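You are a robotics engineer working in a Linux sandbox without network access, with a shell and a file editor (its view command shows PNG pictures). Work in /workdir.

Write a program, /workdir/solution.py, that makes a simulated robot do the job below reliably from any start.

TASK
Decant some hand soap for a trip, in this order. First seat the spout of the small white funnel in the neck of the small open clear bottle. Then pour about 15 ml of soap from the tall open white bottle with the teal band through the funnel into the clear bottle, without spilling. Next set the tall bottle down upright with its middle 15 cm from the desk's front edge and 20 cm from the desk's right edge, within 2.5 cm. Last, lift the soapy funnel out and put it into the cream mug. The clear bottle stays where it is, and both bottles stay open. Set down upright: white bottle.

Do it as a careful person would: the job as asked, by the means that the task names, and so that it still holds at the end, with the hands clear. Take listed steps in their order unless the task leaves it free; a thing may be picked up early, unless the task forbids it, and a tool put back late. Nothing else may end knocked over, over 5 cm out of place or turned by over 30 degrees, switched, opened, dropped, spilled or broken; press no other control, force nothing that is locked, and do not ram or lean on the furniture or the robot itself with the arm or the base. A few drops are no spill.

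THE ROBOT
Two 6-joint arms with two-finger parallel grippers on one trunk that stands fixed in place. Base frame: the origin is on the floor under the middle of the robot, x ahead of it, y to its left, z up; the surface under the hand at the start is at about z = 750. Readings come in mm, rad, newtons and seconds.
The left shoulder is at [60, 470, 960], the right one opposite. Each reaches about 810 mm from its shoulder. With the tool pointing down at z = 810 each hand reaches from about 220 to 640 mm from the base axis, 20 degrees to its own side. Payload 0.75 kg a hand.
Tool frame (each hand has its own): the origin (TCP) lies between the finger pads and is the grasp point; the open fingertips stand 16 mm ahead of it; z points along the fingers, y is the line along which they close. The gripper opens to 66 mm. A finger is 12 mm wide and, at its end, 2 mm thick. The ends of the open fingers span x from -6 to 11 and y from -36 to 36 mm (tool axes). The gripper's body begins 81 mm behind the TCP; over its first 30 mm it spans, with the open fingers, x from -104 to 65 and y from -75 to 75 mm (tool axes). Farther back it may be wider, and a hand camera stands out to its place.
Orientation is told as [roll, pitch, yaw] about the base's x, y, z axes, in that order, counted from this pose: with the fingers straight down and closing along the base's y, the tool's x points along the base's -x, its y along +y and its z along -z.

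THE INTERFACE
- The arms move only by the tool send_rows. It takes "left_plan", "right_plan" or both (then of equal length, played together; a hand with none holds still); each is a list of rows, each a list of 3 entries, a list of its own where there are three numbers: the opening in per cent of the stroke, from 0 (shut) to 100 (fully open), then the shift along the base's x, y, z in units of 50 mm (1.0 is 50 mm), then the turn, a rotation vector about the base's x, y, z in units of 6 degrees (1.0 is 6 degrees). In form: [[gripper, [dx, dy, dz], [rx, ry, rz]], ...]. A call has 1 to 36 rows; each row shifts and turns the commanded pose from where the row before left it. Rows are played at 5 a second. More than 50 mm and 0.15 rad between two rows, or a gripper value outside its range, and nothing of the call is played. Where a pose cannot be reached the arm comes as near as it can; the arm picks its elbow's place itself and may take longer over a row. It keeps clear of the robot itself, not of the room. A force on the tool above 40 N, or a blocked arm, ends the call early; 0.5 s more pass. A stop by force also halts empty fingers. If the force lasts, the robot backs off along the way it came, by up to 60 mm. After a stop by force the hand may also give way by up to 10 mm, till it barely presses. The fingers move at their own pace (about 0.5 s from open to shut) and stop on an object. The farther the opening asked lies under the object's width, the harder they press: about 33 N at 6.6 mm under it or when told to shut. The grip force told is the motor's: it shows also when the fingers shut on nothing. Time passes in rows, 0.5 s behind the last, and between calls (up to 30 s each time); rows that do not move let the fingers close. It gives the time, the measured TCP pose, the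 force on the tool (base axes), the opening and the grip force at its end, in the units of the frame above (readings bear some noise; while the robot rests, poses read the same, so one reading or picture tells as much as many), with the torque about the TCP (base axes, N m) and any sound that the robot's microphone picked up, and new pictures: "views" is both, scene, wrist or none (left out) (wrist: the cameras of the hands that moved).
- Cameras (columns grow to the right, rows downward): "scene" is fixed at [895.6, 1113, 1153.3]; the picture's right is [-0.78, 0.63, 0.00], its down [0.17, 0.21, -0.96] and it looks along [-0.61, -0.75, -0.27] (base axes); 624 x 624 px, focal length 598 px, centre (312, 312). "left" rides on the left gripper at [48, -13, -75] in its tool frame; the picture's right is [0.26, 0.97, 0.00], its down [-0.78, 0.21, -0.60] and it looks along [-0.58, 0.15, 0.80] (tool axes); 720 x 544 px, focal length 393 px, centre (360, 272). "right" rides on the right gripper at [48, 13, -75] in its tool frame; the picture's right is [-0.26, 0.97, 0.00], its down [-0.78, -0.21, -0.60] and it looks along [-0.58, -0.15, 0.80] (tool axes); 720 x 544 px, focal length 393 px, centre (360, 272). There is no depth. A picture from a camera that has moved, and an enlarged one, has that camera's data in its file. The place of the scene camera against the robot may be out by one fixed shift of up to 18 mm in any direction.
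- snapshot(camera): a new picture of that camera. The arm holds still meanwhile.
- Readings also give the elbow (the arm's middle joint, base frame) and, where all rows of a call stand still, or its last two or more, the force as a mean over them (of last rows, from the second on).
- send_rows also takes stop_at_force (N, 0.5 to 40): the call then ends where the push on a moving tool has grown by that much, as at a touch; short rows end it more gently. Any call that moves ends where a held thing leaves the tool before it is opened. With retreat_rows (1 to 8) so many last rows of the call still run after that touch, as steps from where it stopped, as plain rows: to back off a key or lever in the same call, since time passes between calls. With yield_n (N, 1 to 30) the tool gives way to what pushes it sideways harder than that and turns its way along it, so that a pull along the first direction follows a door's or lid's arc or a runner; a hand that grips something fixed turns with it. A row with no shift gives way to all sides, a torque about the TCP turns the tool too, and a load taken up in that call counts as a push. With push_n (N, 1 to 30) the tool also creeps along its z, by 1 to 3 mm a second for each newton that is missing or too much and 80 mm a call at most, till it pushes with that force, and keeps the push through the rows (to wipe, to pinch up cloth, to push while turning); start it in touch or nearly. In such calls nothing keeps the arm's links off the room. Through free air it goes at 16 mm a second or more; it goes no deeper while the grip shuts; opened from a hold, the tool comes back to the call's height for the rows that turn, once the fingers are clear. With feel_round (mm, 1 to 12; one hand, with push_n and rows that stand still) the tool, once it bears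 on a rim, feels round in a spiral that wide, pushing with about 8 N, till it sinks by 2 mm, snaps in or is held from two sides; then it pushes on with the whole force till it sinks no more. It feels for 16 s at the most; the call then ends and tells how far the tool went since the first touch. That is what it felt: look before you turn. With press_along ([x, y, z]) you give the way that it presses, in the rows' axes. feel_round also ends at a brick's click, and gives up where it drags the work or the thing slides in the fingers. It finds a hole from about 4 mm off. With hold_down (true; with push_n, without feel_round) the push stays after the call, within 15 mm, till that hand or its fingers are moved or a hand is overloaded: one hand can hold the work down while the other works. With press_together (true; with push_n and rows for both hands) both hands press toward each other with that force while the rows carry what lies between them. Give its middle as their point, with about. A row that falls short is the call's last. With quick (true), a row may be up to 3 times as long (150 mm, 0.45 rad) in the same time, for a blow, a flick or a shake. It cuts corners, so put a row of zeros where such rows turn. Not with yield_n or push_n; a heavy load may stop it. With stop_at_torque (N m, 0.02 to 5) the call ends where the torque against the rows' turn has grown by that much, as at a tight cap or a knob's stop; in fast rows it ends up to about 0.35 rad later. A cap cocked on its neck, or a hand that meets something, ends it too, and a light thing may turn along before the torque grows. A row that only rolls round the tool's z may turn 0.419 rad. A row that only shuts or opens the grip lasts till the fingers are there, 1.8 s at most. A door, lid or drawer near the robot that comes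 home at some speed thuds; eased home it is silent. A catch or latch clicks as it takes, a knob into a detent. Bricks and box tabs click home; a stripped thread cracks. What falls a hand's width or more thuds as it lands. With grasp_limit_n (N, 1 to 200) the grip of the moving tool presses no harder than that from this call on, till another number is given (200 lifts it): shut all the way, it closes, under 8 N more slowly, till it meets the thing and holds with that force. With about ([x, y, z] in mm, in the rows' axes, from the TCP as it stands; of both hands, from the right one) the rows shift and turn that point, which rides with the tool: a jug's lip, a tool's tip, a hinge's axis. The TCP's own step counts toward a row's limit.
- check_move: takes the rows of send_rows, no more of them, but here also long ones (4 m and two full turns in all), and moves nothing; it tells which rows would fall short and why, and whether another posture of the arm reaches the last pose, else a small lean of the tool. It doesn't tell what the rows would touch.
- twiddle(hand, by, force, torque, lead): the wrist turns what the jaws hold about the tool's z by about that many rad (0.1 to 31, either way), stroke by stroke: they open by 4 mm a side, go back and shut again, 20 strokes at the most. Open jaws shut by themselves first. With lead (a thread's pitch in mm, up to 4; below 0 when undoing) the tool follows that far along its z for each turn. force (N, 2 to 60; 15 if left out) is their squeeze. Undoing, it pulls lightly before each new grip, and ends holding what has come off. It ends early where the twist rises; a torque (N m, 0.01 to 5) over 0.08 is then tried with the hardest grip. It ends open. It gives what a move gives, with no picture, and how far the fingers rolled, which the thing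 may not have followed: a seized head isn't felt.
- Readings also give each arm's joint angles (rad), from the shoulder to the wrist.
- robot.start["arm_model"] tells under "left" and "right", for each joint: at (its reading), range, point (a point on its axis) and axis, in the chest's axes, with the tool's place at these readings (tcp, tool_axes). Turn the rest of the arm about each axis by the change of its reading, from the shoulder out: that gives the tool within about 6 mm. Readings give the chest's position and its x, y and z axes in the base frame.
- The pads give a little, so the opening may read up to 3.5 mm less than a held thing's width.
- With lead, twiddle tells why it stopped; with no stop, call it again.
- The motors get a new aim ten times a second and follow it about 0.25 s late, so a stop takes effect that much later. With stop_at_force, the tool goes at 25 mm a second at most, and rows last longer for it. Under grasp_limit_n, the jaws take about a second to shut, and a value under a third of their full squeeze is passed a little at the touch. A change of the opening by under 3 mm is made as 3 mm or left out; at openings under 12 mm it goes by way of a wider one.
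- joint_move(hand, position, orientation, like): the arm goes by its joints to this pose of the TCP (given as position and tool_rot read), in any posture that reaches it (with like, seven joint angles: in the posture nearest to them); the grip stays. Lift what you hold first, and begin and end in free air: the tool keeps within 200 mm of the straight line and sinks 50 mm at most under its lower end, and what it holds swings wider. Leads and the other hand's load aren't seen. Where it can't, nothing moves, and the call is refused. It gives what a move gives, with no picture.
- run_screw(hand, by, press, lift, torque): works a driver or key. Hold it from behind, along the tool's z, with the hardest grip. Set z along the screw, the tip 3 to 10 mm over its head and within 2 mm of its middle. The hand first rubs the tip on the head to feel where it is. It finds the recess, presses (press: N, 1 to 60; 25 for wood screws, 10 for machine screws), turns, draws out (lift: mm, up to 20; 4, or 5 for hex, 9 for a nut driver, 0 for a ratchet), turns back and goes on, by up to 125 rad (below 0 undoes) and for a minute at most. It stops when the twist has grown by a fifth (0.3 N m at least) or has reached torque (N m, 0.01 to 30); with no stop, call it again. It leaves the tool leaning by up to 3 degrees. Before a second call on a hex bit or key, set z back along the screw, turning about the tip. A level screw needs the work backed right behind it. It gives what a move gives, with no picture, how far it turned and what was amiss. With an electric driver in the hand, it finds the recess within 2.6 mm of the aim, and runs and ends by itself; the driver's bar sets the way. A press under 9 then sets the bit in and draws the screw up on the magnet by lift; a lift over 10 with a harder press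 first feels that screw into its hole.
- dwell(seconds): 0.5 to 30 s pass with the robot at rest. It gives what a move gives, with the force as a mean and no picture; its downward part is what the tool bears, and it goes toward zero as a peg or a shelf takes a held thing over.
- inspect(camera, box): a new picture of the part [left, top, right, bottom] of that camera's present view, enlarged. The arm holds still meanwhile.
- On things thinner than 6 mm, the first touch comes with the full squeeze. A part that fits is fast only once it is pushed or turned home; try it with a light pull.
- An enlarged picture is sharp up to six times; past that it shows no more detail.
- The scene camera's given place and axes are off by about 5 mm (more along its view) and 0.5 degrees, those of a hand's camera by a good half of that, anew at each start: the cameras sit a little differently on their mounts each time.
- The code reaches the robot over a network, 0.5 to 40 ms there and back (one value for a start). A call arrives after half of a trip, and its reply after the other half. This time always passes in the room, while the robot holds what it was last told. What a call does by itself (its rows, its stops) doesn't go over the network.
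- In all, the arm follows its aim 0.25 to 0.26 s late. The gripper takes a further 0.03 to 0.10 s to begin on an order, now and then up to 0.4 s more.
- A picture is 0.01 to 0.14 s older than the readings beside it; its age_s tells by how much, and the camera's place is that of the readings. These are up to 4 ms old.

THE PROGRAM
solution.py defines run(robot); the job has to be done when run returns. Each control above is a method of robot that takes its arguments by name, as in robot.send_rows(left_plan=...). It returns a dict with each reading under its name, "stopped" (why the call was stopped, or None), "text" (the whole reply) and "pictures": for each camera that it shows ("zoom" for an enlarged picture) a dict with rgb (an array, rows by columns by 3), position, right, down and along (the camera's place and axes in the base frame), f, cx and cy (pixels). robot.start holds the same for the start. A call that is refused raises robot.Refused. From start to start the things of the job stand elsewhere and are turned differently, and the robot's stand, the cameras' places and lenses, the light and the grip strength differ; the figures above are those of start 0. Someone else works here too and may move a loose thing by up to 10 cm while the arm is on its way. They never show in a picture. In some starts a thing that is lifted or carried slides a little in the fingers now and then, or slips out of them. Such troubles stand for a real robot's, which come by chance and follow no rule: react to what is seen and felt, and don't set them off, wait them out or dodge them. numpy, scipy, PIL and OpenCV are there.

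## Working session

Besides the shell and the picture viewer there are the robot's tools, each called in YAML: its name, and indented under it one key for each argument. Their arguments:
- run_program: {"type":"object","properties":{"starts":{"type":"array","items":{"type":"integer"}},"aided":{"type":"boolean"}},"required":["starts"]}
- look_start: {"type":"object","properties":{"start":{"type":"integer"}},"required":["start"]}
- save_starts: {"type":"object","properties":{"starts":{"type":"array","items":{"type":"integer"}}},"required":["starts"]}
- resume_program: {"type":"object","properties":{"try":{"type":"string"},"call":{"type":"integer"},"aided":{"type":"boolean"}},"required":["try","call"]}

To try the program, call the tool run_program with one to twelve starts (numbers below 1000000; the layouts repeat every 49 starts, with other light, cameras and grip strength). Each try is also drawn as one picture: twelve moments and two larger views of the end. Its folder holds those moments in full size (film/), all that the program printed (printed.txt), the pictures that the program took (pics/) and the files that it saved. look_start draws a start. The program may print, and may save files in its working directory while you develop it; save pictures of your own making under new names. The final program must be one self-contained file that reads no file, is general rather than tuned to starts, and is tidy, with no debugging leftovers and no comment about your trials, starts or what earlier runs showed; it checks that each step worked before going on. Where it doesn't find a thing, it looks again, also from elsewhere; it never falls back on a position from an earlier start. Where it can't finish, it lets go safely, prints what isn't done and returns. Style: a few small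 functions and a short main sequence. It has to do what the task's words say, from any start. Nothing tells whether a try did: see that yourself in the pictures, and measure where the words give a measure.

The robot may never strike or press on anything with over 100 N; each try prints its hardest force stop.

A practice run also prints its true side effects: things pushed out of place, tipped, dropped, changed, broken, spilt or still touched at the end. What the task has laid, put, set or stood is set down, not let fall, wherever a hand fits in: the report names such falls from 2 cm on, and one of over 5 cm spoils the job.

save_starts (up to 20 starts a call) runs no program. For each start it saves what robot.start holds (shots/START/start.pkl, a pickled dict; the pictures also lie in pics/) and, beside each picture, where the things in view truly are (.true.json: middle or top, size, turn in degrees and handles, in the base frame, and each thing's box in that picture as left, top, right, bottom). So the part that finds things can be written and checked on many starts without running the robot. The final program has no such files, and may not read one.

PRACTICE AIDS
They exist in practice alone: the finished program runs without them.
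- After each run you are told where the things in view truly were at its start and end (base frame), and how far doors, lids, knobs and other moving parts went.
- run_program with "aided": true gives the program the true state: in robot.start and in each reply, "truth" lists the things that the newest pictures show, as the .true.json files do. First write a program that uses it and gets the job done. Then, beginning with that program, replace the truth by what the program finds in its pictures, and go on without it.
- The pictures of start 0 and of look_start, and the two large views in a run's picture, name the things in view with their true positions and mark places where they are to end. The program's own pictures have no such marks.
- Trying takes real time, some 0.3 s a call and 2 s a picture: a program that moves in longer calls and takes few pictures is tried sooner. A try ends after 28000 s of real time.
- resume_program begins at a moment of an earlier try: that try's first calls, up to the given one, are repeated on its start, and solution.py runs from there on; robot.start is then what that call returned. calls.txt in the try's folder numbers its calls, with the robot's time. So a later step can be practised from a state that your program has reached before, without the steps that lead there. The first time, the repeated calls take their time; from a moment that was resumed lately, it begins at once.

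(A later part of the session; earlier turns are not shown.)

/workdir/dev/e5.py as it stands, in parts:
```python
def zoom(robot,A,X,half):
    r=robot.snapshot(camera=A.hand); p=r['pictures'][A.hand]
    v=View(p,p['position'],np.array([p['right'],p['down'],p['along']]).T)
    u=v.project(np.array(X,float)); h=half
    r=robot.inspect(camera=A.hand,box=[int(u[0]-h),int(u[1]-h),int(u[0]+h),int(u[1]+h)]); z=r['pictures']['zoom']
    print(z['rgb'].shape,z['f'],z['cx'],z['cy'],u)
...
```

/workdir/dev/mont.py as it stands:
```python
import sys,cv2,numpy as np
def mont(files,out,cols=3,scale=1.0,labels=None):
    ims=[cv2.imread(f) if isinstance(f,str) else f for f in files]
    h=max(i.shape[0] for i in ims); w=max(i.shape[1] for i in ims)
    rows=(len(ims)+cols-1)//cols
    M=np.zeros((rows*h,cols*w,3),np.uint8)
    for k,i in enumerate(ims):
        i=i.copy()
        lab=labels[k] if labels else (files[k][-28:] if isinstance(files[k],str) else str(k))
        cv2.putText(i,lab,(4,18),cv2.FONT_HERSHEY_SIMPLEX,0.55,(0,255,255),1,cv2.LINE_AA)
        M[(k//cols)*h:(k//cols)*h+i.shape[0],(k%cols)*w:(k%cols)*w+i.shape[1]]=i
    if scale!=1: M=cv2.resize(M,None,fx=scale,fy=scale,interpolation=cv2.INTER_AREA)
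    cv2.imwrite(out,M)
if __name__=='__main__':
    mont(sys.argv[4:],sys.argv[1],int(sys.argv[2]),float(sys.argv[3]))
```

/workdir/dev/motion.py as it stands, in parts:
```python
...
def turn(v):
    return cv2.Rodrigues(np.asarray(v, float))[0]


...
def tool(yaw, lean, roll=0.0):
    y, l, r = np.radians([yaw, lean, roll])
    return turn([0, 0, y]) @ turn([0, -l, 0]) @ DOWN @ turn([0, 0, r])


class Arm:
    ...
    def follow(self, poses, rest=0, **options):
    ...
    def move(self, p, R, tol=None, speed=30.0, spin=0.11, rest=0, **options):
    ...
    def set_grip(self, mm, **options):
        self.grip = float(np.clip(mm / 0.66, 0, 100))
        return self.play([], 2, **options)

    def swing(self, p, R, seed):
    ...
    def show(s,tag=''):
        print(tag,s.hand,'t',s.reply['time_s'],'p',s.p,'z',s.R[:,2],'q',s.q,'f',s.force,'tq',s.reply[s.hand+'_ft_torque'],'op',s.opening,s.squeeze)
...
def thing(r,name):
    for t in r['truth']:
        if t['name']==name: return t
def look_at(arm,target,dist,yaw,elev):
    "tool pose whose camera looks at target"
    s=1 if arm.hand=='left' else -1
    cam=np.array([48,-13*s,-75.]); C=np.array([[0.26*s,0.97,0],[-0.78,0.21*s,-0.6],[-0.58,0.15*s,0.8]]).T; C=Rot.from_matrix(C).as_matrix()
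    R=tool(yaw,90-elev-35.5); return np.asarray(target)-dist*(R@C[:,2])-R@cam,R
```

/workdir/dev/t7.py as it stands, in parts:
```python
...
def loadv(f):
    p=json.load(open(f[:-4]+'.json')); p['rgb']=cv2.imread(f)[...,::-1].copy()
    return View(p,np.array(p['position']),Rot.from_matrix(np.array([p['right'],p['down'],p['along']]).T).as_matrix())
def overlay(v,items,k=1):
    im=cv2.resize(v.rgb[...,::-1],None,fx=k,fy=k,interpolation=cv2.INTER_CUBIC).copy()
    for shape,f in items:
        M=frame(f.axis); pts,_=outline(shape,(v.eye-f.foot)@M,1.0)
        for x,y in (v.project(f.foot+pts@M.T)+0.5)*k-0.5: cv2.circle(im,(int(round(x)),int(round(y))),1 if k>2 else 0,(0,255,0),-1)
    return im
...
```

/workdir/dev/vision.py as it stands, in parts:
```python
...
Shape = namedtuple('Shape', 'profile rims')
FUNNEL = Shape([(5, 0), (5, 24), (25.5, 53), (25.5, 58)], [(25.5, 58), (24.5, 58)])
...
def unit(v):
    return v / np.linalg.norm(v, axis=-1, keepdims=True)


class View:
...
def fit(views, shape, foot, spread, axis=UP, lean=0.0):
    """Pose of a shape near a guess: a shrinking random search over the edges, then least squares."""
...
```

resume_program:
  try: "015_start1"
  call: 38
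  aided: true

```text
start 1: the program ran to its end; ended at 42 s after 23 calls; force stops 0; side effects: funnel is still touched; picture: runs/016_start1/film.png
truly, at the start (base frame, mm): small funnel middle [372.0, 129.0, 779.0], turned 49.0 degrees; travel spray bottle middle [437.0, -39.0, 789.0], turned -177.0 degrees; soap refill bottle middle [356.0, -108.0, 840.0], turned 47.0 degrees; desk front top [270.0, 280.0, 750.0], turned -90.0 degrees; mug middle [369.0, 252.0, 797.0], turned -177.0 degrees; refill cap middle [450.0, -230.0, 759.0], turned -90.0 degrees; clear sprayer hood middle [570.0, 1.0, 836.0], turned -90.0 degrees; sprayer button middle [570.0, 1.0, 837.0], slid to -0.0 (shut 0.0, open 4.0); sprayer top middle [570.0, 1.0, 790.0], turned -90.0 degrees; hand soap pump middle [676.0, -186.0, 937.0], slid to -0.0 (shut 0.0, open 13.0); hand soap bottle collar middle [684.0, -193.0, 836.0], turned -132.0 degrees; pointed cap middle [677.0, -65.0, 841.0], turned -90.0 degrees; right desk drawer middle [340.0, -3.0, 649.0], slid to 0.0 (shut 0.0, open 350.0); round cap middle [683.0, -99.0, 829.0], turned -82.0 degrees; crumpled tissue middle [572.0, 319.0, 757.0], its own corners [[505.0, 332.0, 760.0], [558.0, 255.0, 758.0], [638.0, 299.0, 756.0], [603.0, 386.0, 755.0]], 74% lying open; hand soap bottle middle [684.0, -193.0, 828.0], turned -132.0 degrees
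truly, at the end (base frame, mm): small funnel middle [438.0, -39.0, 864.0], turned 40.0 degrees; travel spray bottle middle [437.0, -39.0, 789.0], turned -177.0 degrees; soap refill bottle middle [356.0, -108.0, 840.0], turned 47.0 degrees; desk front top [270.0, 280.0, 750.0], turned -90.0 degrees; mug middle [369.0, 252.0, 797.0], turned -177.0 degrees; refill cap middle [450.0, -230.0, 759.0], turned -90.0 degrees; clear sprayer hood middle [570.0, 1.0, 836.0], turned -90.0 degrees; sprayer button middle [570.0, 1.0, 837.0], slid to -0.0 (shut 0.0, open 4.0); sprayer top middle [570.0, 1.0, 790.0], turned -90.0 degrees; hand soap bottle middle [684.0, -193.0, 828.0], turned -132.0 degrees; saline bottle middle [677.0, -65.0, 787.0], turned -90.0 degrees; right desk drawer middle [340.0, -3.0, 649.0], slid to 0.0 (shut 0.0, open 350.0); leather pouch middle [703.0, 98.0, 789.0]; crumpled tissue middle [572.0, 319.0, 757.0], its own corners [[505.0, 332.0, 760.0], [558.0, 255.0, 758.0], [638.0, 299.0, 756.0], [603.0, 386.0, 755.0]], 74% lying open; USB plug middle [716.0, 246.0, 758.0], turned 82.0 degrees
truly, parts that move: sprayer button slides from 0 (shut) to 4 (open) mm: -0 at the start, -0 to -0 on the way, -0 at the end; hand soap pump slides from 0 (shut) to 13 (open) mm: -0 at the start, -0 to -0 on the way, -0 at the end; right desk drawer slides from 0 (shut) to 350 (open) mm: 0 at the start, 0 to 0 on the way, 0 at the end
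 left t 33.3 p [438.5 -27.6 894.9] z [ 0.3  -0.35 -0.89] q [ 0.93  0.72  1.11 -0.04  0.84  0.07] f [-7.6 11.4  1.8] tq [0.32, 0.31, 0.02] op 50.8 10.6
 right t 33.3 p [ 297.9 -261.7 1086.6] z [ 0.14  0.1  -0.98] q [ 0.73 -0.25  1.77 -0.02  1.46  0.21] f [3.9 3.7 0.1] tq [0.01, -0.02, -0.04] op 66.0 0.0
[ 404.33 -148.    986.75]
 right t 36.7 p [ 404.7 -147.4  987.4] z [-0.   -0.09 -1.  ] q [ 0.78  0.46  1.17 -0.06  1.58 -0.79] f [-0.5 -0.7 -7.8] tq [0.33, -0.19, 0.07] op 66.0 0.0
(544, 720, 3) 822.7 362.1 274.1 [359.08 271.17]
(544, 720, 3) 2139.1 370.9 201.3 [358.67 285.64]
[ 445.61 -173.83  913.55]
 right t 39.2 p [ 445.3 -173.9  913.7] z [-0.07  0.24 -0.97] q [ 0.55  0.46  1.44  0.27  1.19 -1.38] f [ 4.3  4.4 -2.7] tq [-0.2, 0.09, 0.02] op 66.0 0.1
(544, 720, 3) 822.7 368.4 274.1 [356.93 271.89]
(544, 720, 3) 2139.1 365.4 141.4 [359.11 296.53]
[ 451.31 -189.21  863.9 ]
 right t 41.2 p [ 451.  -188.7  862.4] z [-0.14  0.52 -0.84] q [ 0.4   0.52  1.61  0.67  1.03 -1.79] f [-10.9  -4.4   0.1] tq [-0.13, -0.02, 0.07] op 66.0 0.1
(544, 720, 3) 822.7 360.0 267.8 [360.11 274.31]
(544, 720, 3) 2139.1 338.2 97.9 [364.63 304.31]
[ 453.14 -196.07  837.24]
 right t 42.3 p [ 452.8 -196.5  836.9] z [-0.18  0.65 -0.74] q [ 0.32  0.6   1.65  0.89  1.05 -2.04] f [1.  1.  3.9] tq [-0.21, -0.33, -0.17] op 66.0 0.1
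(544, 720, 3) 822.7 362.1 267.8 [359.29 274.47]
(544, 720, 3) 2139.1 332.8 97.9 [365.16 304.93]
```

```bash
cd /workdir; ls runs/016_start1/pics/*png | tr '\n' ' '; python3 - <<'E'
import cv2,glob,sys
sys.path.insert(0,'dev')
from mont import mont
fs=sorted(glob.glob('runs/016_start1/pics/*zoom.png'))[2:]
ims=[cv2.convertScaleAbs(cv2.imread(f),alpha=1.5) for f in fs]
mont(ims,'dev/m.png',2,1,[f[-12:] for f in fs])
E
```

```text
runs/016_start1/pics/048_right.png runs/016_start1/pics/049_zoom.png runs/016_start1/pics/050_right.png runs/016_start1/pics/051_zoom.png runs/016_start1/pics/055_right.png runs/016_start1/pics/056_zoom.png runs/016_start1/pics/057_right.png runs/016_start1/pics/058_zoom.png runs/016_start1/pics/061_right.png runs/016_start1/pics/062_zoom.png runs/016_start1/pics/063_right.png runs/016_start1/pics/064_zoom.png runs/016_start1/pics/066_right.png runs/016_start1/pics/067_zoom.png runs/016_start1/pics/068_right.png runs/016_start1/pics/069_zoom.png 
```

View /workdir/dev/m.png

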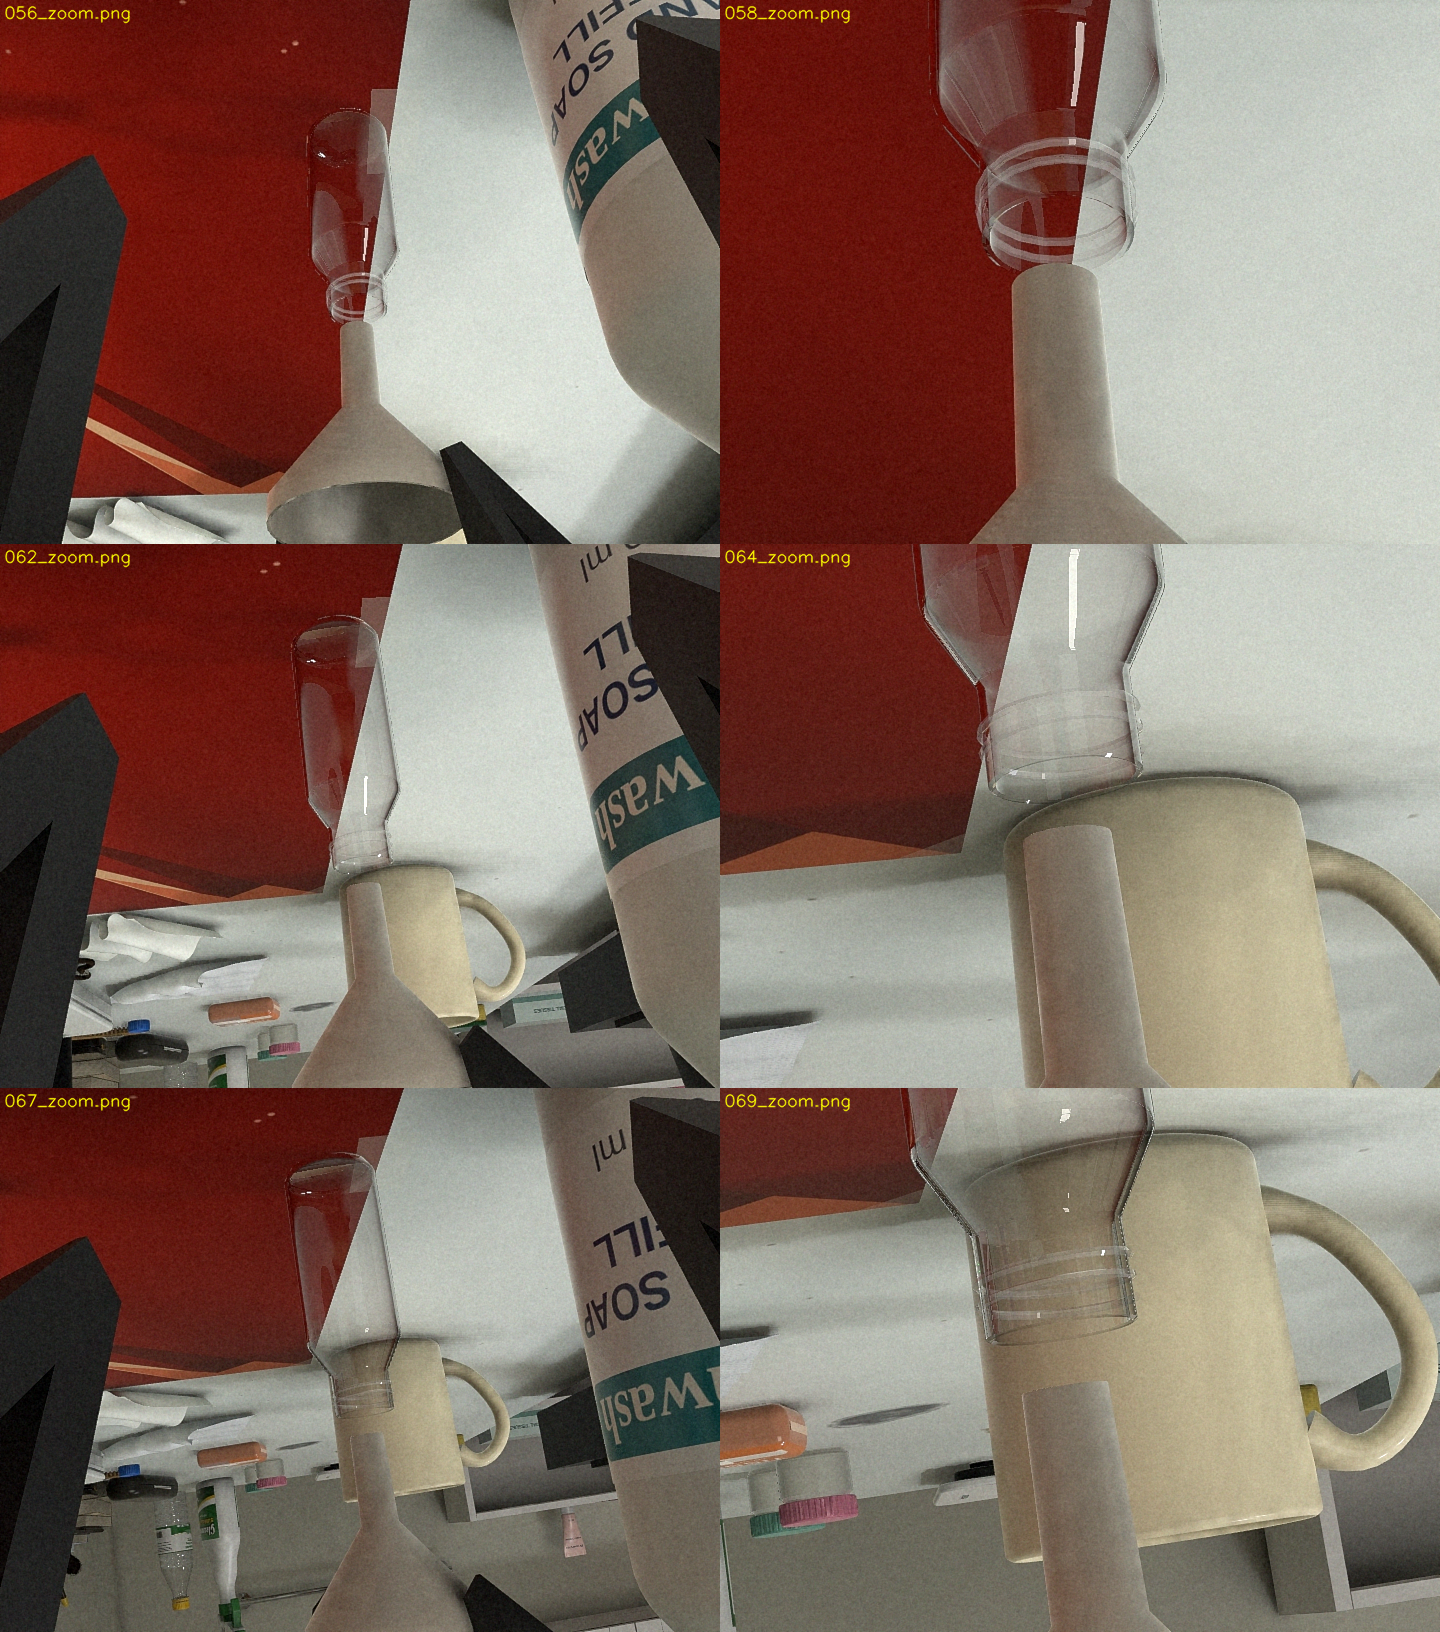

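```bash
cd /workdir; cat > dev/t8.py <<'E'
from t7 import *
CLEAR = Shape([(13, 0), (14.3, 2), (14.3, 57), (8.8, 67), (8.8, 78)], [(8.8, 78), (8.1, 78)])
ims=[]
for n in (56,62,67):
    v=loadv(f'runs/016_start1/pics/{n:03d}_zoom.png')
    c=fit([v],CLEAR,[437,-39,750],[5,5,4],lean=0.02)
    fu=fit([v],FUNNEL,c.foot+[0,0,85],3,lean=0.04)
    print(n,c.foot,c.axis,round(c.score,2),'|',fu.foot,fu.axis,round(fu.score,2),'| d',fu.foot-c.foot-78*c.axis)
    ims.append(cv2.convertScaleAbs(overlay(v,[(CLEAR,c),(FUNNEL,fu)],2.5)[100:1360,620:1180],alpha=1.4))
from mont import mont
mont(ims,'dev/m.png',3,1)
E
cd dev; sed -i "s/sys.path.insert(0,'dev')/sys.path.insert(0,'\/workdir\/dev')/" t7.py; cd ..; python3 dev/t8.py
```

```text
56 [439.   -34.08 740.83] [-0.    0.02  1.  ] 0.48 | [440.5  -40.14 832.67] [0.01 0.02 1.  ] 0.44 | d [ 1.75 -7.59 13.86]
62 [436.29 -30.38 742.12] [0.02 0.01 1.  ] 0.46 | [438.46 -32.74 832.95] [0.06 0.   1.  ] 0.28 | d [ 0.64 -3.05 12.85]
67 [436.17 -31.06 745.37] [0.02 0.01 1.  ] 0.52 | [438.37 -32.94 834.99] [0.07 0.02 1.  ] 0.26 | d [ 0.98 -2.69 11.63]
```

View /workdir/dev/m.png

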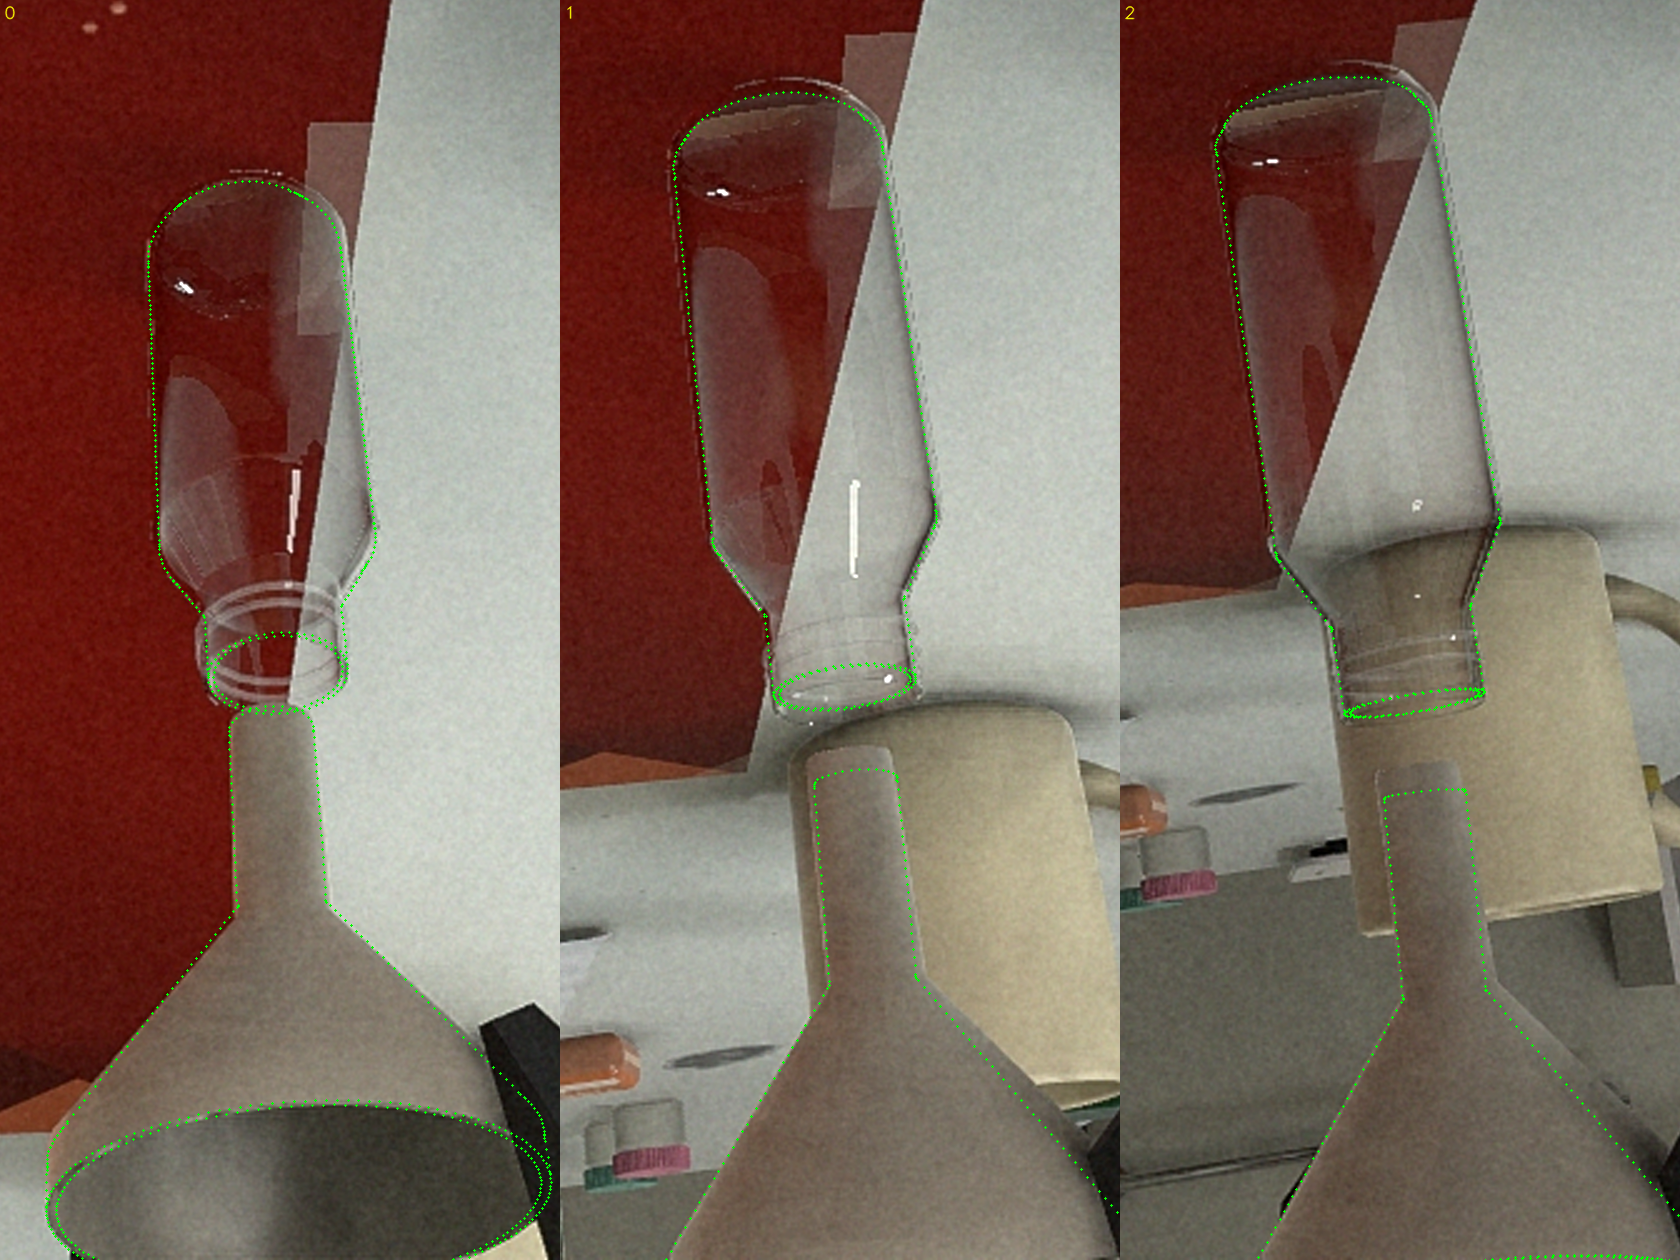

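```bash
cd /workdir; cat > dev/e6.py <<'E'
CLEAR = Shape([(12.5, 1), (13.8, 3), (13.8, 57), (8.3, 67), (8.3, 78)], [(8.8, 78), (8.1, 78)])
def mk(p): return View(p,p['position'],Rot.from_matrix(np.array([p['right'],p['down'],p['along']]).T).as_matrix())
def tr(r,n):
    t=thing(r,n); return None if t is None else (t['centre'],t.get('tilt'),{k:v for k,v in t.items() if k not in ('name','centre','size','yaw','tilt','foot_top_z','box')})
def run(robot):
    L=Arm(robot,'left'); R=Arm(robot,'right')
    C=np.array([437,-39,750.]); B=np.array([356,-108,750.])
    for yaw,elev,d in ((90,60,300),(105,40,260)):
        R.move(*look_at(R,C+[0,0,60],d,yaw,elev),tol=3)
    T=L.R.copy(); cl=np.array([441,-27,751.]); cr=np.array([438,-35,745.])
    for h in (6,4,3,3,-4,-12,-20,-27):
        vl=mk(robot.snapshot(camera='left')['pictures']['left'])
        r=robot.inspect(camera='right',box=[220,160,500,440]); vr=mk(r['pictures']['zoom'])
        z=thing(r,'small funnel')['centre'][2]-857
        A,b=[],[]
        for v,c0,g in ((vl,cl,L.p+[4.2,-1.3,-59]),(vr,cr,cr+[1,-3,80+z])):
            c=fit([v],CLEAR,c0,[3,3,2],lean=0.02); f=fit([v],FUNNEL,g,3,lean=0.03)
            m=c.foot+78*c.axis; side=unit(np.cross(c.axis,m-v.eye))
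            A.append(side[:2]); b.append((f.foot-m)@side)
        d=np.linalg.solve(A,b); print(h,'z',z,'lat',np.array(b),'d',d,round(c.score,2),round(f.score,2),tr(r,'travel spray bottle')[:2])
        if z-h>16 or np.abs(d).max()>6: return
        L.move(L.p+np.r_[-d if h>-10 else 0*d,h-z],T,speed=3)
    r=robot.snapshot(camera='left');print(tr(r,'small funnel'))
    L.set_grip(56); L.set_grip(66); r=robot.snapshot(camera='left');print(tr(r,'small funnel'),tr(r,'travel spray bottle'))
    L.move(L.p-T[:,2]*80,T,speed=15)
    robot.inspect(camera='right',box=[220,160,500,440])
    R.move(*look_at(R,C+[0,0,60],330,90,60)); R.move(np.array([300,-260,1080.]),tool(30,10))
    L.move(*look_at(L,C+[0,0,80],220,-65,30),tol=2); r=robot.snapshot(camera='left');print(tr(r,'small funnel'),tr(r,'travel spray bottle'))
    T=tool(20,80,180); fw=np.array([np.cos(.35),np.sin(.35),0])
    neck=B+[0,0,170]
    R.swing(neck-fw*50+[0,0,90],T,[1.1,.3,2.3,.9,-1,2.8]); R.show('swing')
    R.move(neck-fw*45+[0,0,10],T,tol=2); R.show('pre')
    R.move(neck-T[:,2]*8,T,tol=1,speed=10); R.show('at')
    R.set_grip(0); R.show('shut'); r=robot.snapshot(camera='right'); print(tr(r,'soap refill bottle'))
    if not 22<R.opening<32: return
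    lf=np.array([-fw[1],fw[0],0]); lip0=B+[0,0,180]+lf*13; off=R.R.T@(lip0-R.p)
    R.move(R.p+[0,0,20],T,speed=5)
    def pose(lip,a):
        M=turn(-fw*np.radians(a))@T; return lip-M@off,M
    R.move(*pose(C-lf*45+[0,0,205],0),speed=15)
    R.follow([pose(C-lf*(45-40*s)+[0,0,205-50*s],55*s) for s in np.linspace(0,1,25)])
    R.move(*pose(C-lf*5+[0,0,150],55),tol=1.5); r=robot.snapshot(camera='right'); print(tr(r,'soap refill bottle'))
    robot.snapshot(camera='left')
    print('off',off)
E
cat dev/motion.py dev/vision.py dev/e6.py > solution.py
```

```text
(no output)
```

resume_program:
  try: "015_start1"
  call: 38
  aided: true

```text
start 1: the program ran to its end; ended at 79 s after 51 calls; force stops 0; side effects: refill tipped; refill is still touched; refill does not stay where it was left; picture: runs/017_start1/film.png
truly, at the start (base frame, mm): small funnel middle [372.0, 129.0, 779.0], turned 49.0 degrees; travel spray bottle middle [437.0, -39.0, 789.0], turned -177.0 degrees; soap refill bottle middle [356.0, -108.0, 840.0], turned 47.0 degrees; desk front top [270.0, 280.0, 750.0], turned -90.0 degrees; mug middle [369.0, 252.0, 797.0], turned -177.0 degrees; refill cap middle [450.0, -230.0, 759.0], turned -90.0 degrees; clear sprayer hood middle [570.0, 1.0, 836.0], turned -90.0 degrees; sprayer button middle [570.0, 1.0, 837.0], slid to -0.0 (shut 0.0, open 4.0); sprayer top middle [570.0, 1.0, 790.0], turned -90.0 degrees; hand soap pump middle [676.0, -186.0, 937.0], slid to -0.0 (shut 0.0, open 13.0); hand soap bottle collar middle [684.0, -193.0, 836.0], turned -132.0 degrees; pointed cap middle [677.0, -65.0, 841.0], turned -90.0 degrees; right desk drawer middle [340.0, -3.0, 649.0], slid to 0.0 (shut 0.0, open 350.0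); round cap middle [683.0, -99.0, 829.0], turned -82.0 degrees; crumpled tissue middle [572.0, 319.0, 757.0], its own corners [[505.0, 332.0, 760.0], [558.0, 255.0, 758.0], [638.0, 299.0, 756.0], [603.0, 386.0, 755.0]], 74% lying open; hand soap bottle middle [684.0, -193.0, 828.0], turned -132.0 degrees
truly, at the end (base frame, mm): small funnel middle [437.0, -39.0, 831.0], turned 42.0 degrees; travel spray bottle middle [437.0, -39.0, 789.0], turned -176.0 degrees; soap refill bottle middle [467.0, -122.0, 859.0], turned 36.0 degrees; desk front top [270.0, 280.0, 750.0], turned -90.0 degrees; mug middle [369.0, 252.0, 797.0], turned -177.0 degrees; clear sprayer hood middle [570.0, 1.0, 836.0], turned -90.0 degrees; sprayer button middle [570.0, 1.0, 837.0], slid to -0.0 (shut 0.0, open 4.0); sprayer top middle [570.0, 1.0, 790.0], turned -90.0 degrees; refill cap middle [450.0, -230.0, 759.0], turned -90.0 degrees; right desk drawer middle [340.0, -3.0, 649.0], slid to 0.0 (shut 0.0, open 350.0); pointed cap middle [677.0, -65.0, 841.0], turned -90.0 degrees; round cap middle [683.0, -99.0, 829.0], turned -82.0 degrees; saline bottle middle [677.0, -65.0, 787.0], turned -90.0 degrees; hand soap pump middle [676.0, -186.0, 937.0], slid to -0.0 (shut 0.0, open 13.0); cooling lotion bottle middle [683.0, -99.0, 788.0], turned -82.0 degrees; hand soap bottle collar middle [684.0, -193.0, 836.0], turned -132.0 degrees
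truly, parts that move: sprayer button slides from 0 (shut) to 4 (open) mm: -0 at the start, -0 to -0 on the way, -0 at the end; hand soap pump slides from 0 (shut) to 13 (open) mm: -0 at the start, -0 to -0 on the way, -0 at the end; right desk drawer slides from 0 (shut) to 350 (open) mm: 0 at the start, 0 to 0 on the way, 0 at the end
6 z 7.0 lat [ 0.34 -1.05] d [ 1.07 -0.47] 0.51 0.51 ([437.0, -39.0, 789.0], 0)
4 z 6.0 lat [-0.03 -0.46] d [ 0.48 -0.44] 0.51 0.5 ([437.0, -39.0, 789.0], 0)
3 z 0.0 lat [0.17 1.01] d [-1.06  1.13] 0.47 0.5 ([437.0, -39.0, 789.0], 0)
3 z 0.0 lat [-0.09  0.95] d [-0.98  0.74] 0.51 0.5 ([437.0, -40.0, 789.0], 1)
-4 z 1.0 lat [ 0.3  -0.51] d [ 0.51 -0.03] 0.52 0.5 ([437.0, -39.0, 789.0], 0)
-12 z -6.0 lat [-0.76  0.31] d [-0.26 -0.77] 0.51 0.48 ([436.0, -39.0, 790.0], 1)
-20 z -10.0 lat [-0.91  0.57] d [-0.53 -0.75] 0.51 0.48 ([436.0, -39.0, 789.0], 1)
-27 z -23.0 lat [0.16 0.64] d [-0.7   0.78] 0.51 0.51 ([435.0, -38.0, 790.0], 3)
([435.0, -39.0, 834.0], 1, {})
([437.0, -39.0, 831.0], 0, {}) ([437.0, -39.0, 789.0], 0, {})
([437.0, -39.0, 831.0], 0, {}) ([437.0, -39.0, 789.0], 0, {})
swing right t 63.5 p [ 309.7 -124.4 1009.3] z [ 0.92  0.34 -0.18] q [ 1.34  0.05  2.31  1.27 -1.04  2.38] f [2.4 1.7 5.8] tq [-0.11, 0.17, 0.39] op 66.0 0.1
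pre right t 65.3 p [ 313.8 -123.3  930.7] z [ 0.93  0.34 -0.17] q [ 1.33  0.3   2.35  1.11 -1.15  2.7 ] f [ -1.2  -1.3 -10.2] tq [0.02, 0.07, -0.1] op 66.0 0.1
at right t 67.4 p [ 348.2 -110.   921.9] z [ 0.92  0.34 -0.18] q [ 1.23  0.37  2.26  1.03 -1.09  2.7 ] f [ -1.8  -2.  -11.5] tq [0.12, -0.35, -0.03] op 66.0 0.0
shut right t 69.0 p [ 348.9 -110.2  922.5] z [ 0.92  0.34 -0.18] q [ 1.23  0.36  2.26  1.03 -1.09  2.7 ] f [-0.9  1.4 -6. ] tq [0.08, -0.37, -0.02] op 27.3 32.4
([356.0, -109.0, 840.0], 0, {})
([467.0, -122.0, 859.0], 55, {})
off [  8.7  -12.64   5.95]
```

```bash
cd /workdir; tail -4 runs/017_start1/calls.txt; python3 dev/mont.py dev/m.png 2 1 $(ls runs/017_start1/pics/*png | tail -2)
```

```text
86 78.1 s send_rows
87 78.9 s send_rows
88 78.9 s snapshot
89 78.9 s snapshot
```

View /workdir/dev/m.png

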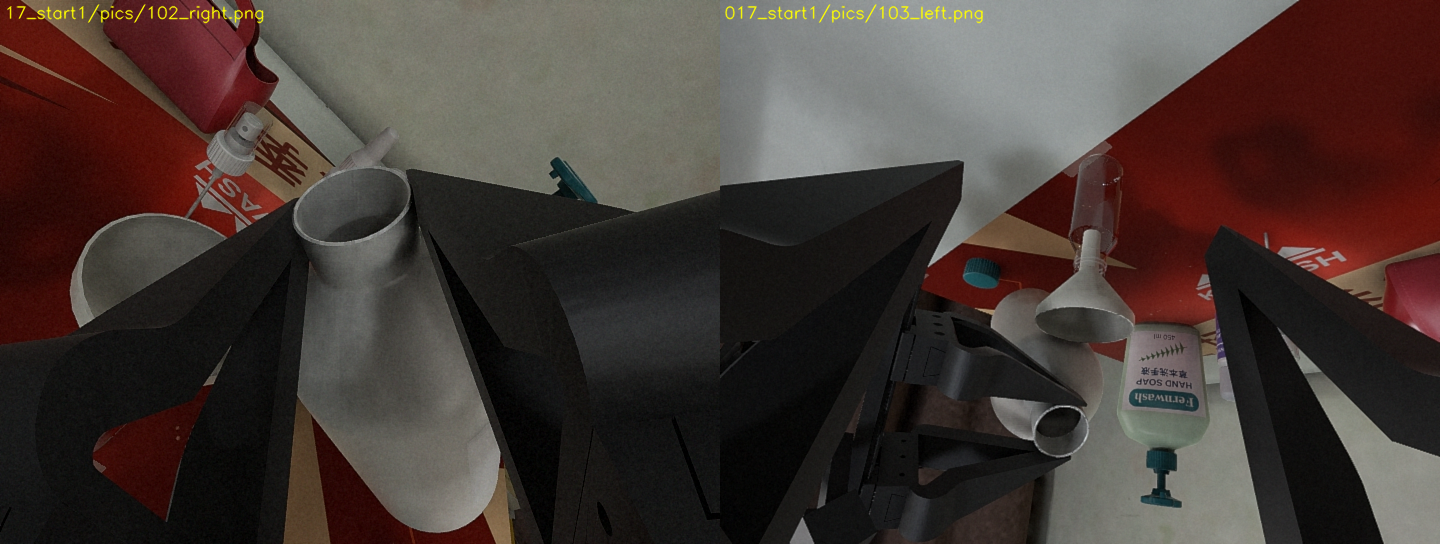

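```bash
cd /workdir; cat > dev/e7.py <<'E'
def tr(r,n):
    t=thing(r,n); return None if t is None else (t['centre'],t.get('tilt'),{k:v for k,v in t.items() if k not in ('name','centre','size','yaw','tilt','foot_top_z','box')})
def run(robot):
    L=Arm(robot,'left'); R=Arm(robot,'right')
    C=np.array([437,-39,750.]); T=tool(20,80,180); fw=np.array([np.cos(.35),np.sin(.35),0]); lf=np.array([-fw[1],fw[0],0])
    off=np.array([8.7,-12.64,5.95])
    def pose(lip,a):
        M=turn(-fw*np.radians(a))@T; return lip-M@off,M
    for a in range(58,92,3):
        R.move(*pose(C-lf*5+fw*5+[0,0,148],a))
        r=robot.inspect(camera='left',box=[200,140,540,470]); robot.snapshot(camera='right')
        print(a,R.reply['time_s'],R.q,tr(r,'soap refill bottle'),tr(r,'travel spray bottle'),R.reply['right_ft_torque'])
E
cat dev/motion.py dev/vision.py dev/e7.py > solution.py
```

```text
(no output)
```

resume_program:
  try: "017_start1"
  call: 89
  aided: true

```text
start 1: the program ran to its end; ended at 89 s after 36 calls; force stops 0; side effects: refill tipped; spilled 6 ml or g; refill is still touched; something was spilt; picture: runs/018_start1/film.png
truly, at the start (base frame, mm): small funnel middle [372.0, 129.0, 779.0], turned 49.0 degrees; travel spray bottle middle [437.0, -39.0, 789.0], turned -177.0 degrees; soap refill bottle middle [356.0, -108.0, 840.0], turned 47.0 degrees; desk front top [270.0, 280.0, 750.0], turned -90.0 degrees; mug middle [369.0, 252.0, 797.0], turned -177.0 degrees; refill cap middle [450.0, -230.0, 759.0], turned -90.0 degrees; clear sprayer hood middle [570.0, 1.0, 836.0], turned -90.0 degrees; sprayer button middle [570.0, 1.0, 837.0], slid to -0.0 (shut 0.0, open 4.0); sprayer top middle [570.0, 1.0, 790.0], turned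 -90.0 degrees; hand soap pump middle [676.0, -186.0, 937.0], slid to -0.0 (shut 0.0, open 13.0); hand soap bottle collar middle [684.0, -193.0, 836.0], turned -132.0 degrees; pointed cap middle [677.0, -65.0, 841.0], turned -90.0 degrees; right desk drawer middle [340.0, -3.0, 649.0], slid to 0.0 (shut 0.0, open 350.0); round cap middle [683.0, -99.0, 829.0], turned -82.0 degrees; crumpled tissue middle [572.0, 319.0, 757.0], its own corners [[505.0, 332.0, 760.0], [558.0, 255.0, 758.0], [638.0, 299.0, 756.0], [603.0, 386.0, 755.0]], 74% lying open; hand soap bottle middle [684.0, -193.0, 828.0], turned -132.0 degrees
truly, at the end (base frame, mm): small funnel middle [437.0, -39.0, 831.0], turned 42.0 degrees; travel spray bottle middle [437.0, -39.0, 789.0], turned -176.0 degrees; soap refill bottle middle [474.0, -127.0, 913.0], turned 19.0 degrees; mug middle [369.0, 252.0, 797.0], turned -177.0 degrees; clear sprayer hood middle [570.0, 1.0, 836.0], turned -90.0 degrees; sprayer button middle [570.0, 1.0, 837.0], slid to -0.0 (shut 0.0, open 4.0); sprayer top middle [570.0, 1.0, 790.0], turned -90.0 degrees; refill cap middle [450.0, -230.0, 759.0], turned -90.0 degrees; right desk drawer middle [340.0, -3.0, 649.0], slid to 0.0 (shut 0.0, open 350.0); pointed cap middle [677.0, -65.0, 841.0], turned -90.0 degrees; round cap middle [683.0, -99.0, 829.0], turned -82.0 degrees; saline bottle middle [677.0, -65.0, 787.0], turned -90.0 degrees; hand soap pump middle [676.0, -186.0, 937.0], slid to -0.0 (shut 0.0, open 13.0); cooling lotion bottle middle [683.0, -99.0, 788.0], turned -82.0 degrees; hand soap bottle collar middle [684.0, -193.0, 836.0], turned -132.0 degrees; hand soap bottle middle [684.0, -193.0, 828.0], turned -132.0 degrees
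truly, parts that move: sprayer button slides from 0 (shut) to 4 (open) mm: -0 at the start, -0 to -0 on the way, -0 at the end; hand soap pump slides from 0 (shut) to 13 (open) mm: -0 at the start, -0 to -0 on the way, -0 at the end; right desk drawer slides from 0 (shut) to 350 (open) mm: 0 at the start, 0 to 0 on the way, 0 at the end
58 79.7 [ 1.11  0.68  1.82  1.07 -1.11  1.56] ([469.0, -125.0, 850.0], 59, {}) ([437.0, -39.0, 789.0], 0, {}) [0.3, 0.52, 0.07]
61 80.5 [ 1.11  0.68  1.81  1.07 -1.11  1.49] ([472.0, -124.0, 862.0], 62, {}) ([437.0, -39.0, 789.0], 0, {}) [0.25, 0.17, 0.23]
64 81.3 [ 1.11  0.68  1.8   1.07 -1.13  1.44] ([474.0, -124.0, 871.0], 64, {}) ([437.0, -39.0, 789.0], 0, {}) [0.22, 0.41, 0.31]
67 82.3 [ 1.11  0.68  1.8   1.07 -1.14  1.39] ([474.0, -126.0, 876.0], 67, {}) ([437.0, -39.0, 789.0], 0, {}) [0.22, 0.41, 0.31]
70 83.1 [ 1.12  0.68  1.8   1.08 -1.14  1.34] ([474.0, -128.0, 880.0], 70, {}) ([437.0, -39.0, 789.0], 0, {}) [0.26, 0.6, 0.08]
73 83.9 [ 1.12  0.68  1.8   1.07 -1.15  1.29] ([475.0, -128.0, 886.0], 73, {}) ([437.0, -39.0, 789.0], 0, {}) [0.31, 0.37, 0.12]
76 84.7 [ 1.12  0.69  1.78  1.07 -1.16  1.24] ([474.0, -127.0, 889.0], 76, {}) ([437.0, -39.0, 789.0], 0, {}) [0.21, 0.35, 0.29]
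79 85.5 [ 1.12  0.7   1.78  1.07 -1.17  1.19] ([475.0, -128.0, 894.0], 79, {}) ([437.0, -39.0, 789.0], 0, {}) [0.26, 0.58, 0.16]
82 86.3 [ 1.12  0.7   1.78  1.07 -1.19  1.13] ([475.0, -130.0, 898.0], 83, {}) ([437.0, -39.0, 789.0], 0, {}) [0.24, 0.49, 0.22]
85 87.1 [ 1.12  0.7   1.78  1.06 -1.19  1.1 ] ([475.0, -129.0, 903.0], 85, {}) ([437.0, -39.0, 789.0], 0, {}) [0.28, 0.61, 0.14]
88 87.9 [ 1.13  0.71  1.77  1.06 -1.2   1.03] ([475.0, -128.0, 909.0], 89, {}) ([437.0, -39.0, 789.0], 0, {}) [0.19, 0.41, 0.3]
91 88.7 [ 1.13  0.71  1.77  1.06 -1.21  0.99] ([474.0, -127.0, 913.0], 91, {}) ([437.0, -39.0, 789.0], 0, {}) [0.22, 0.54, 0.14]
```

```bash
cd /workdir; python3 - <<'E'
import cv2,glob,sys
sys.path.insert(0,'dev')
from mont import mont
fs=sorted(glob.glob('runs/018_start1/pics/*zoom.png'))[3:]
ims=[cv2.convertScaleAbs(cv2.imread(f)[::-1,::-1][:,180:520],alpha=1.5) for f in fs]
fr=sorted(glob.glob('runs/018_start1/pics/*right.png'))[-3:]
ims+=[cv2.convertScaleAbs(cv2.imread(f)[:,100:440],alpha=1.8) for f in fr[::2]][:1]
mont(ims,'dev/m.png',5,1,[str(a) for a in range(67,92,3)]+['r85'])
E
```

```text
(no output)
```

View /workdir/dev/m.png

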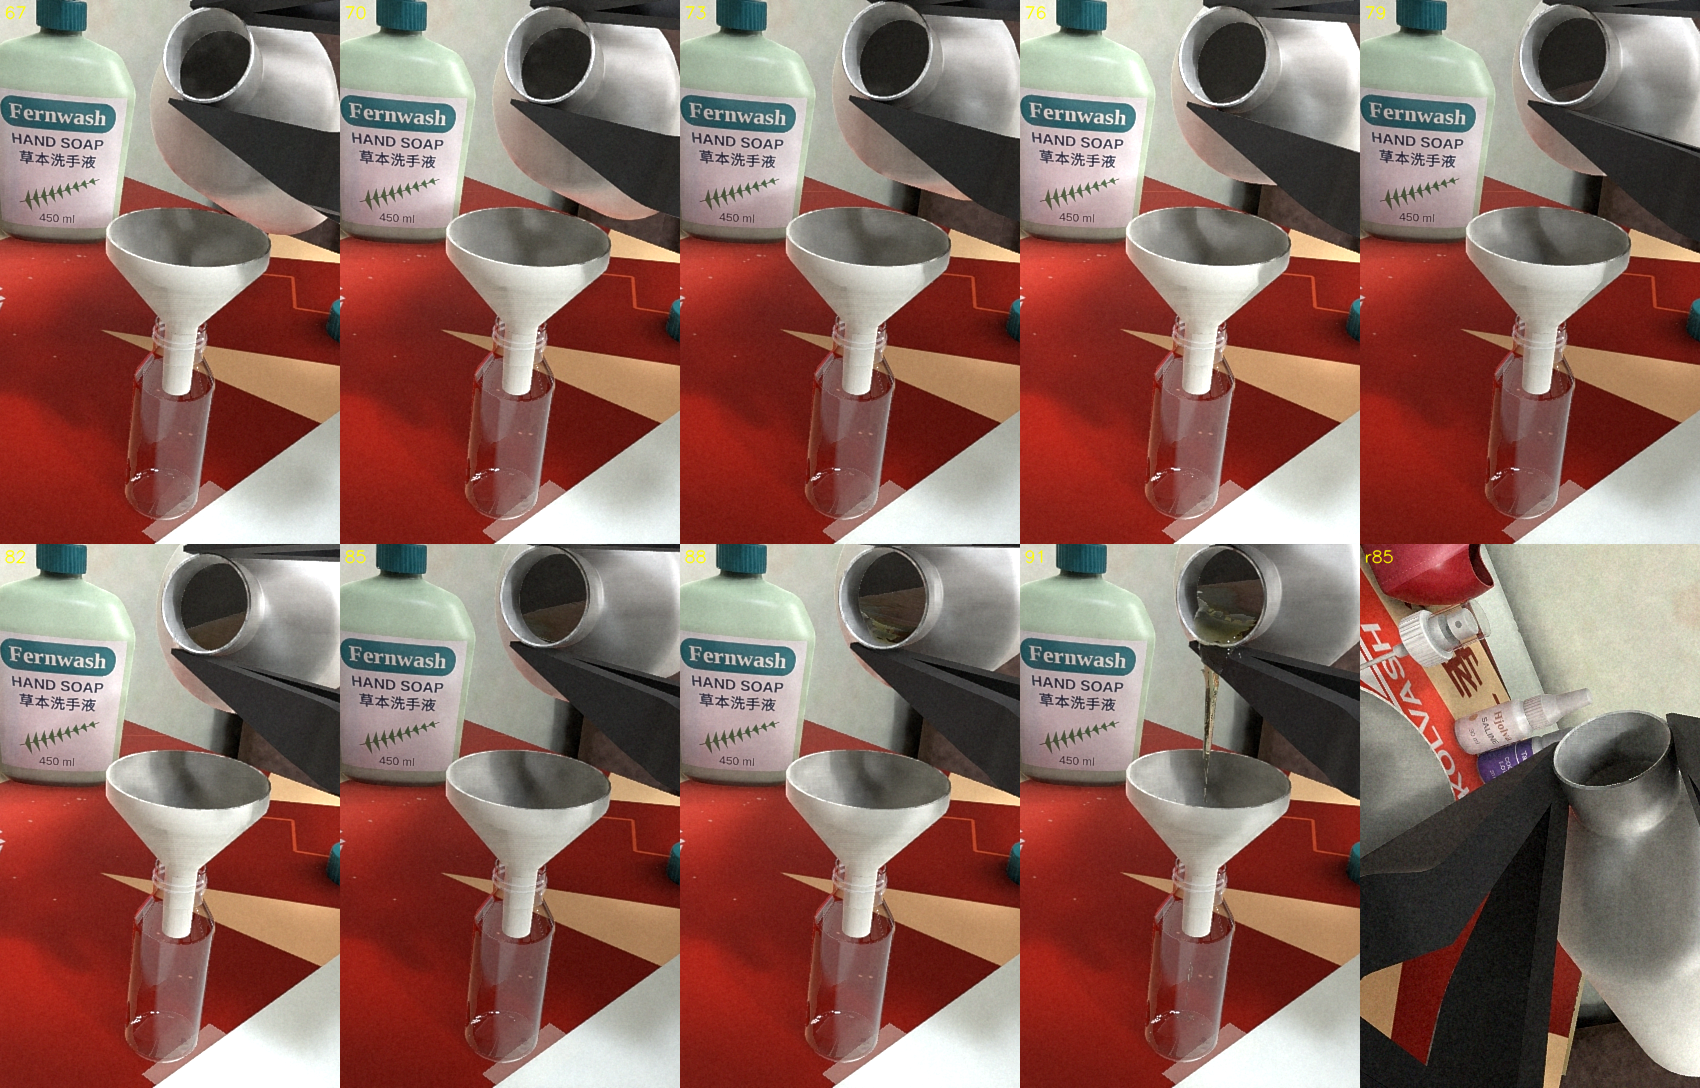

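```bash
cd /workdir; tail -8 runs/018_start1/calls.txt; cat > dev/e8.py <<'E'
def run(robot):
    L=Arm(robot,'left'); R=Arm(robot,'right')
    for k in range(8):
        r=robot.dwell(seconds=0.5 if k<4 else 1.0); print(r['time_s'],r['text'][-200:] if k==0 else '')
        r=robot.inspect(camera='left',box=[200,140,540,470])
    robot.inspect(camera='left',box=[300,350,420,470]); robot.snapshot(camera='right'); robot.snapshot(camera='scene')
    T=tool(20,80,180); fw=np.array([np.cos(.35),np.sin(.35),0]); lf=np.array([-fw[1],fw[0],0]);C=np.array([437,-39,750.])
    off=np.array([8.7,-12.64,5.95])
    def pose(lip,a):
        M=turn(-fw*np.radians(a))@T; return lip-M@off,M
    R.move(*pose(C-lf*5+fw*5+[0,0,148],70))
    for k in range(6):
        r=robot.inspect(camera='left',box=[200,140,540,470]); r=robot.dwell(seconds=1.5); print(r['time_s'])
E
cat dev/motion.py dev/vision.py dev/e8.py > solution.py
```

```text
118 87.1 s inspect
119 87.2 s snapshot
120 87.9 s send_rows
121 87.9 s inspect
122 88.0 s snapshot
123 88.7 s send_rows
124 88.7 s inspect
125 88.8 s snapshot
```

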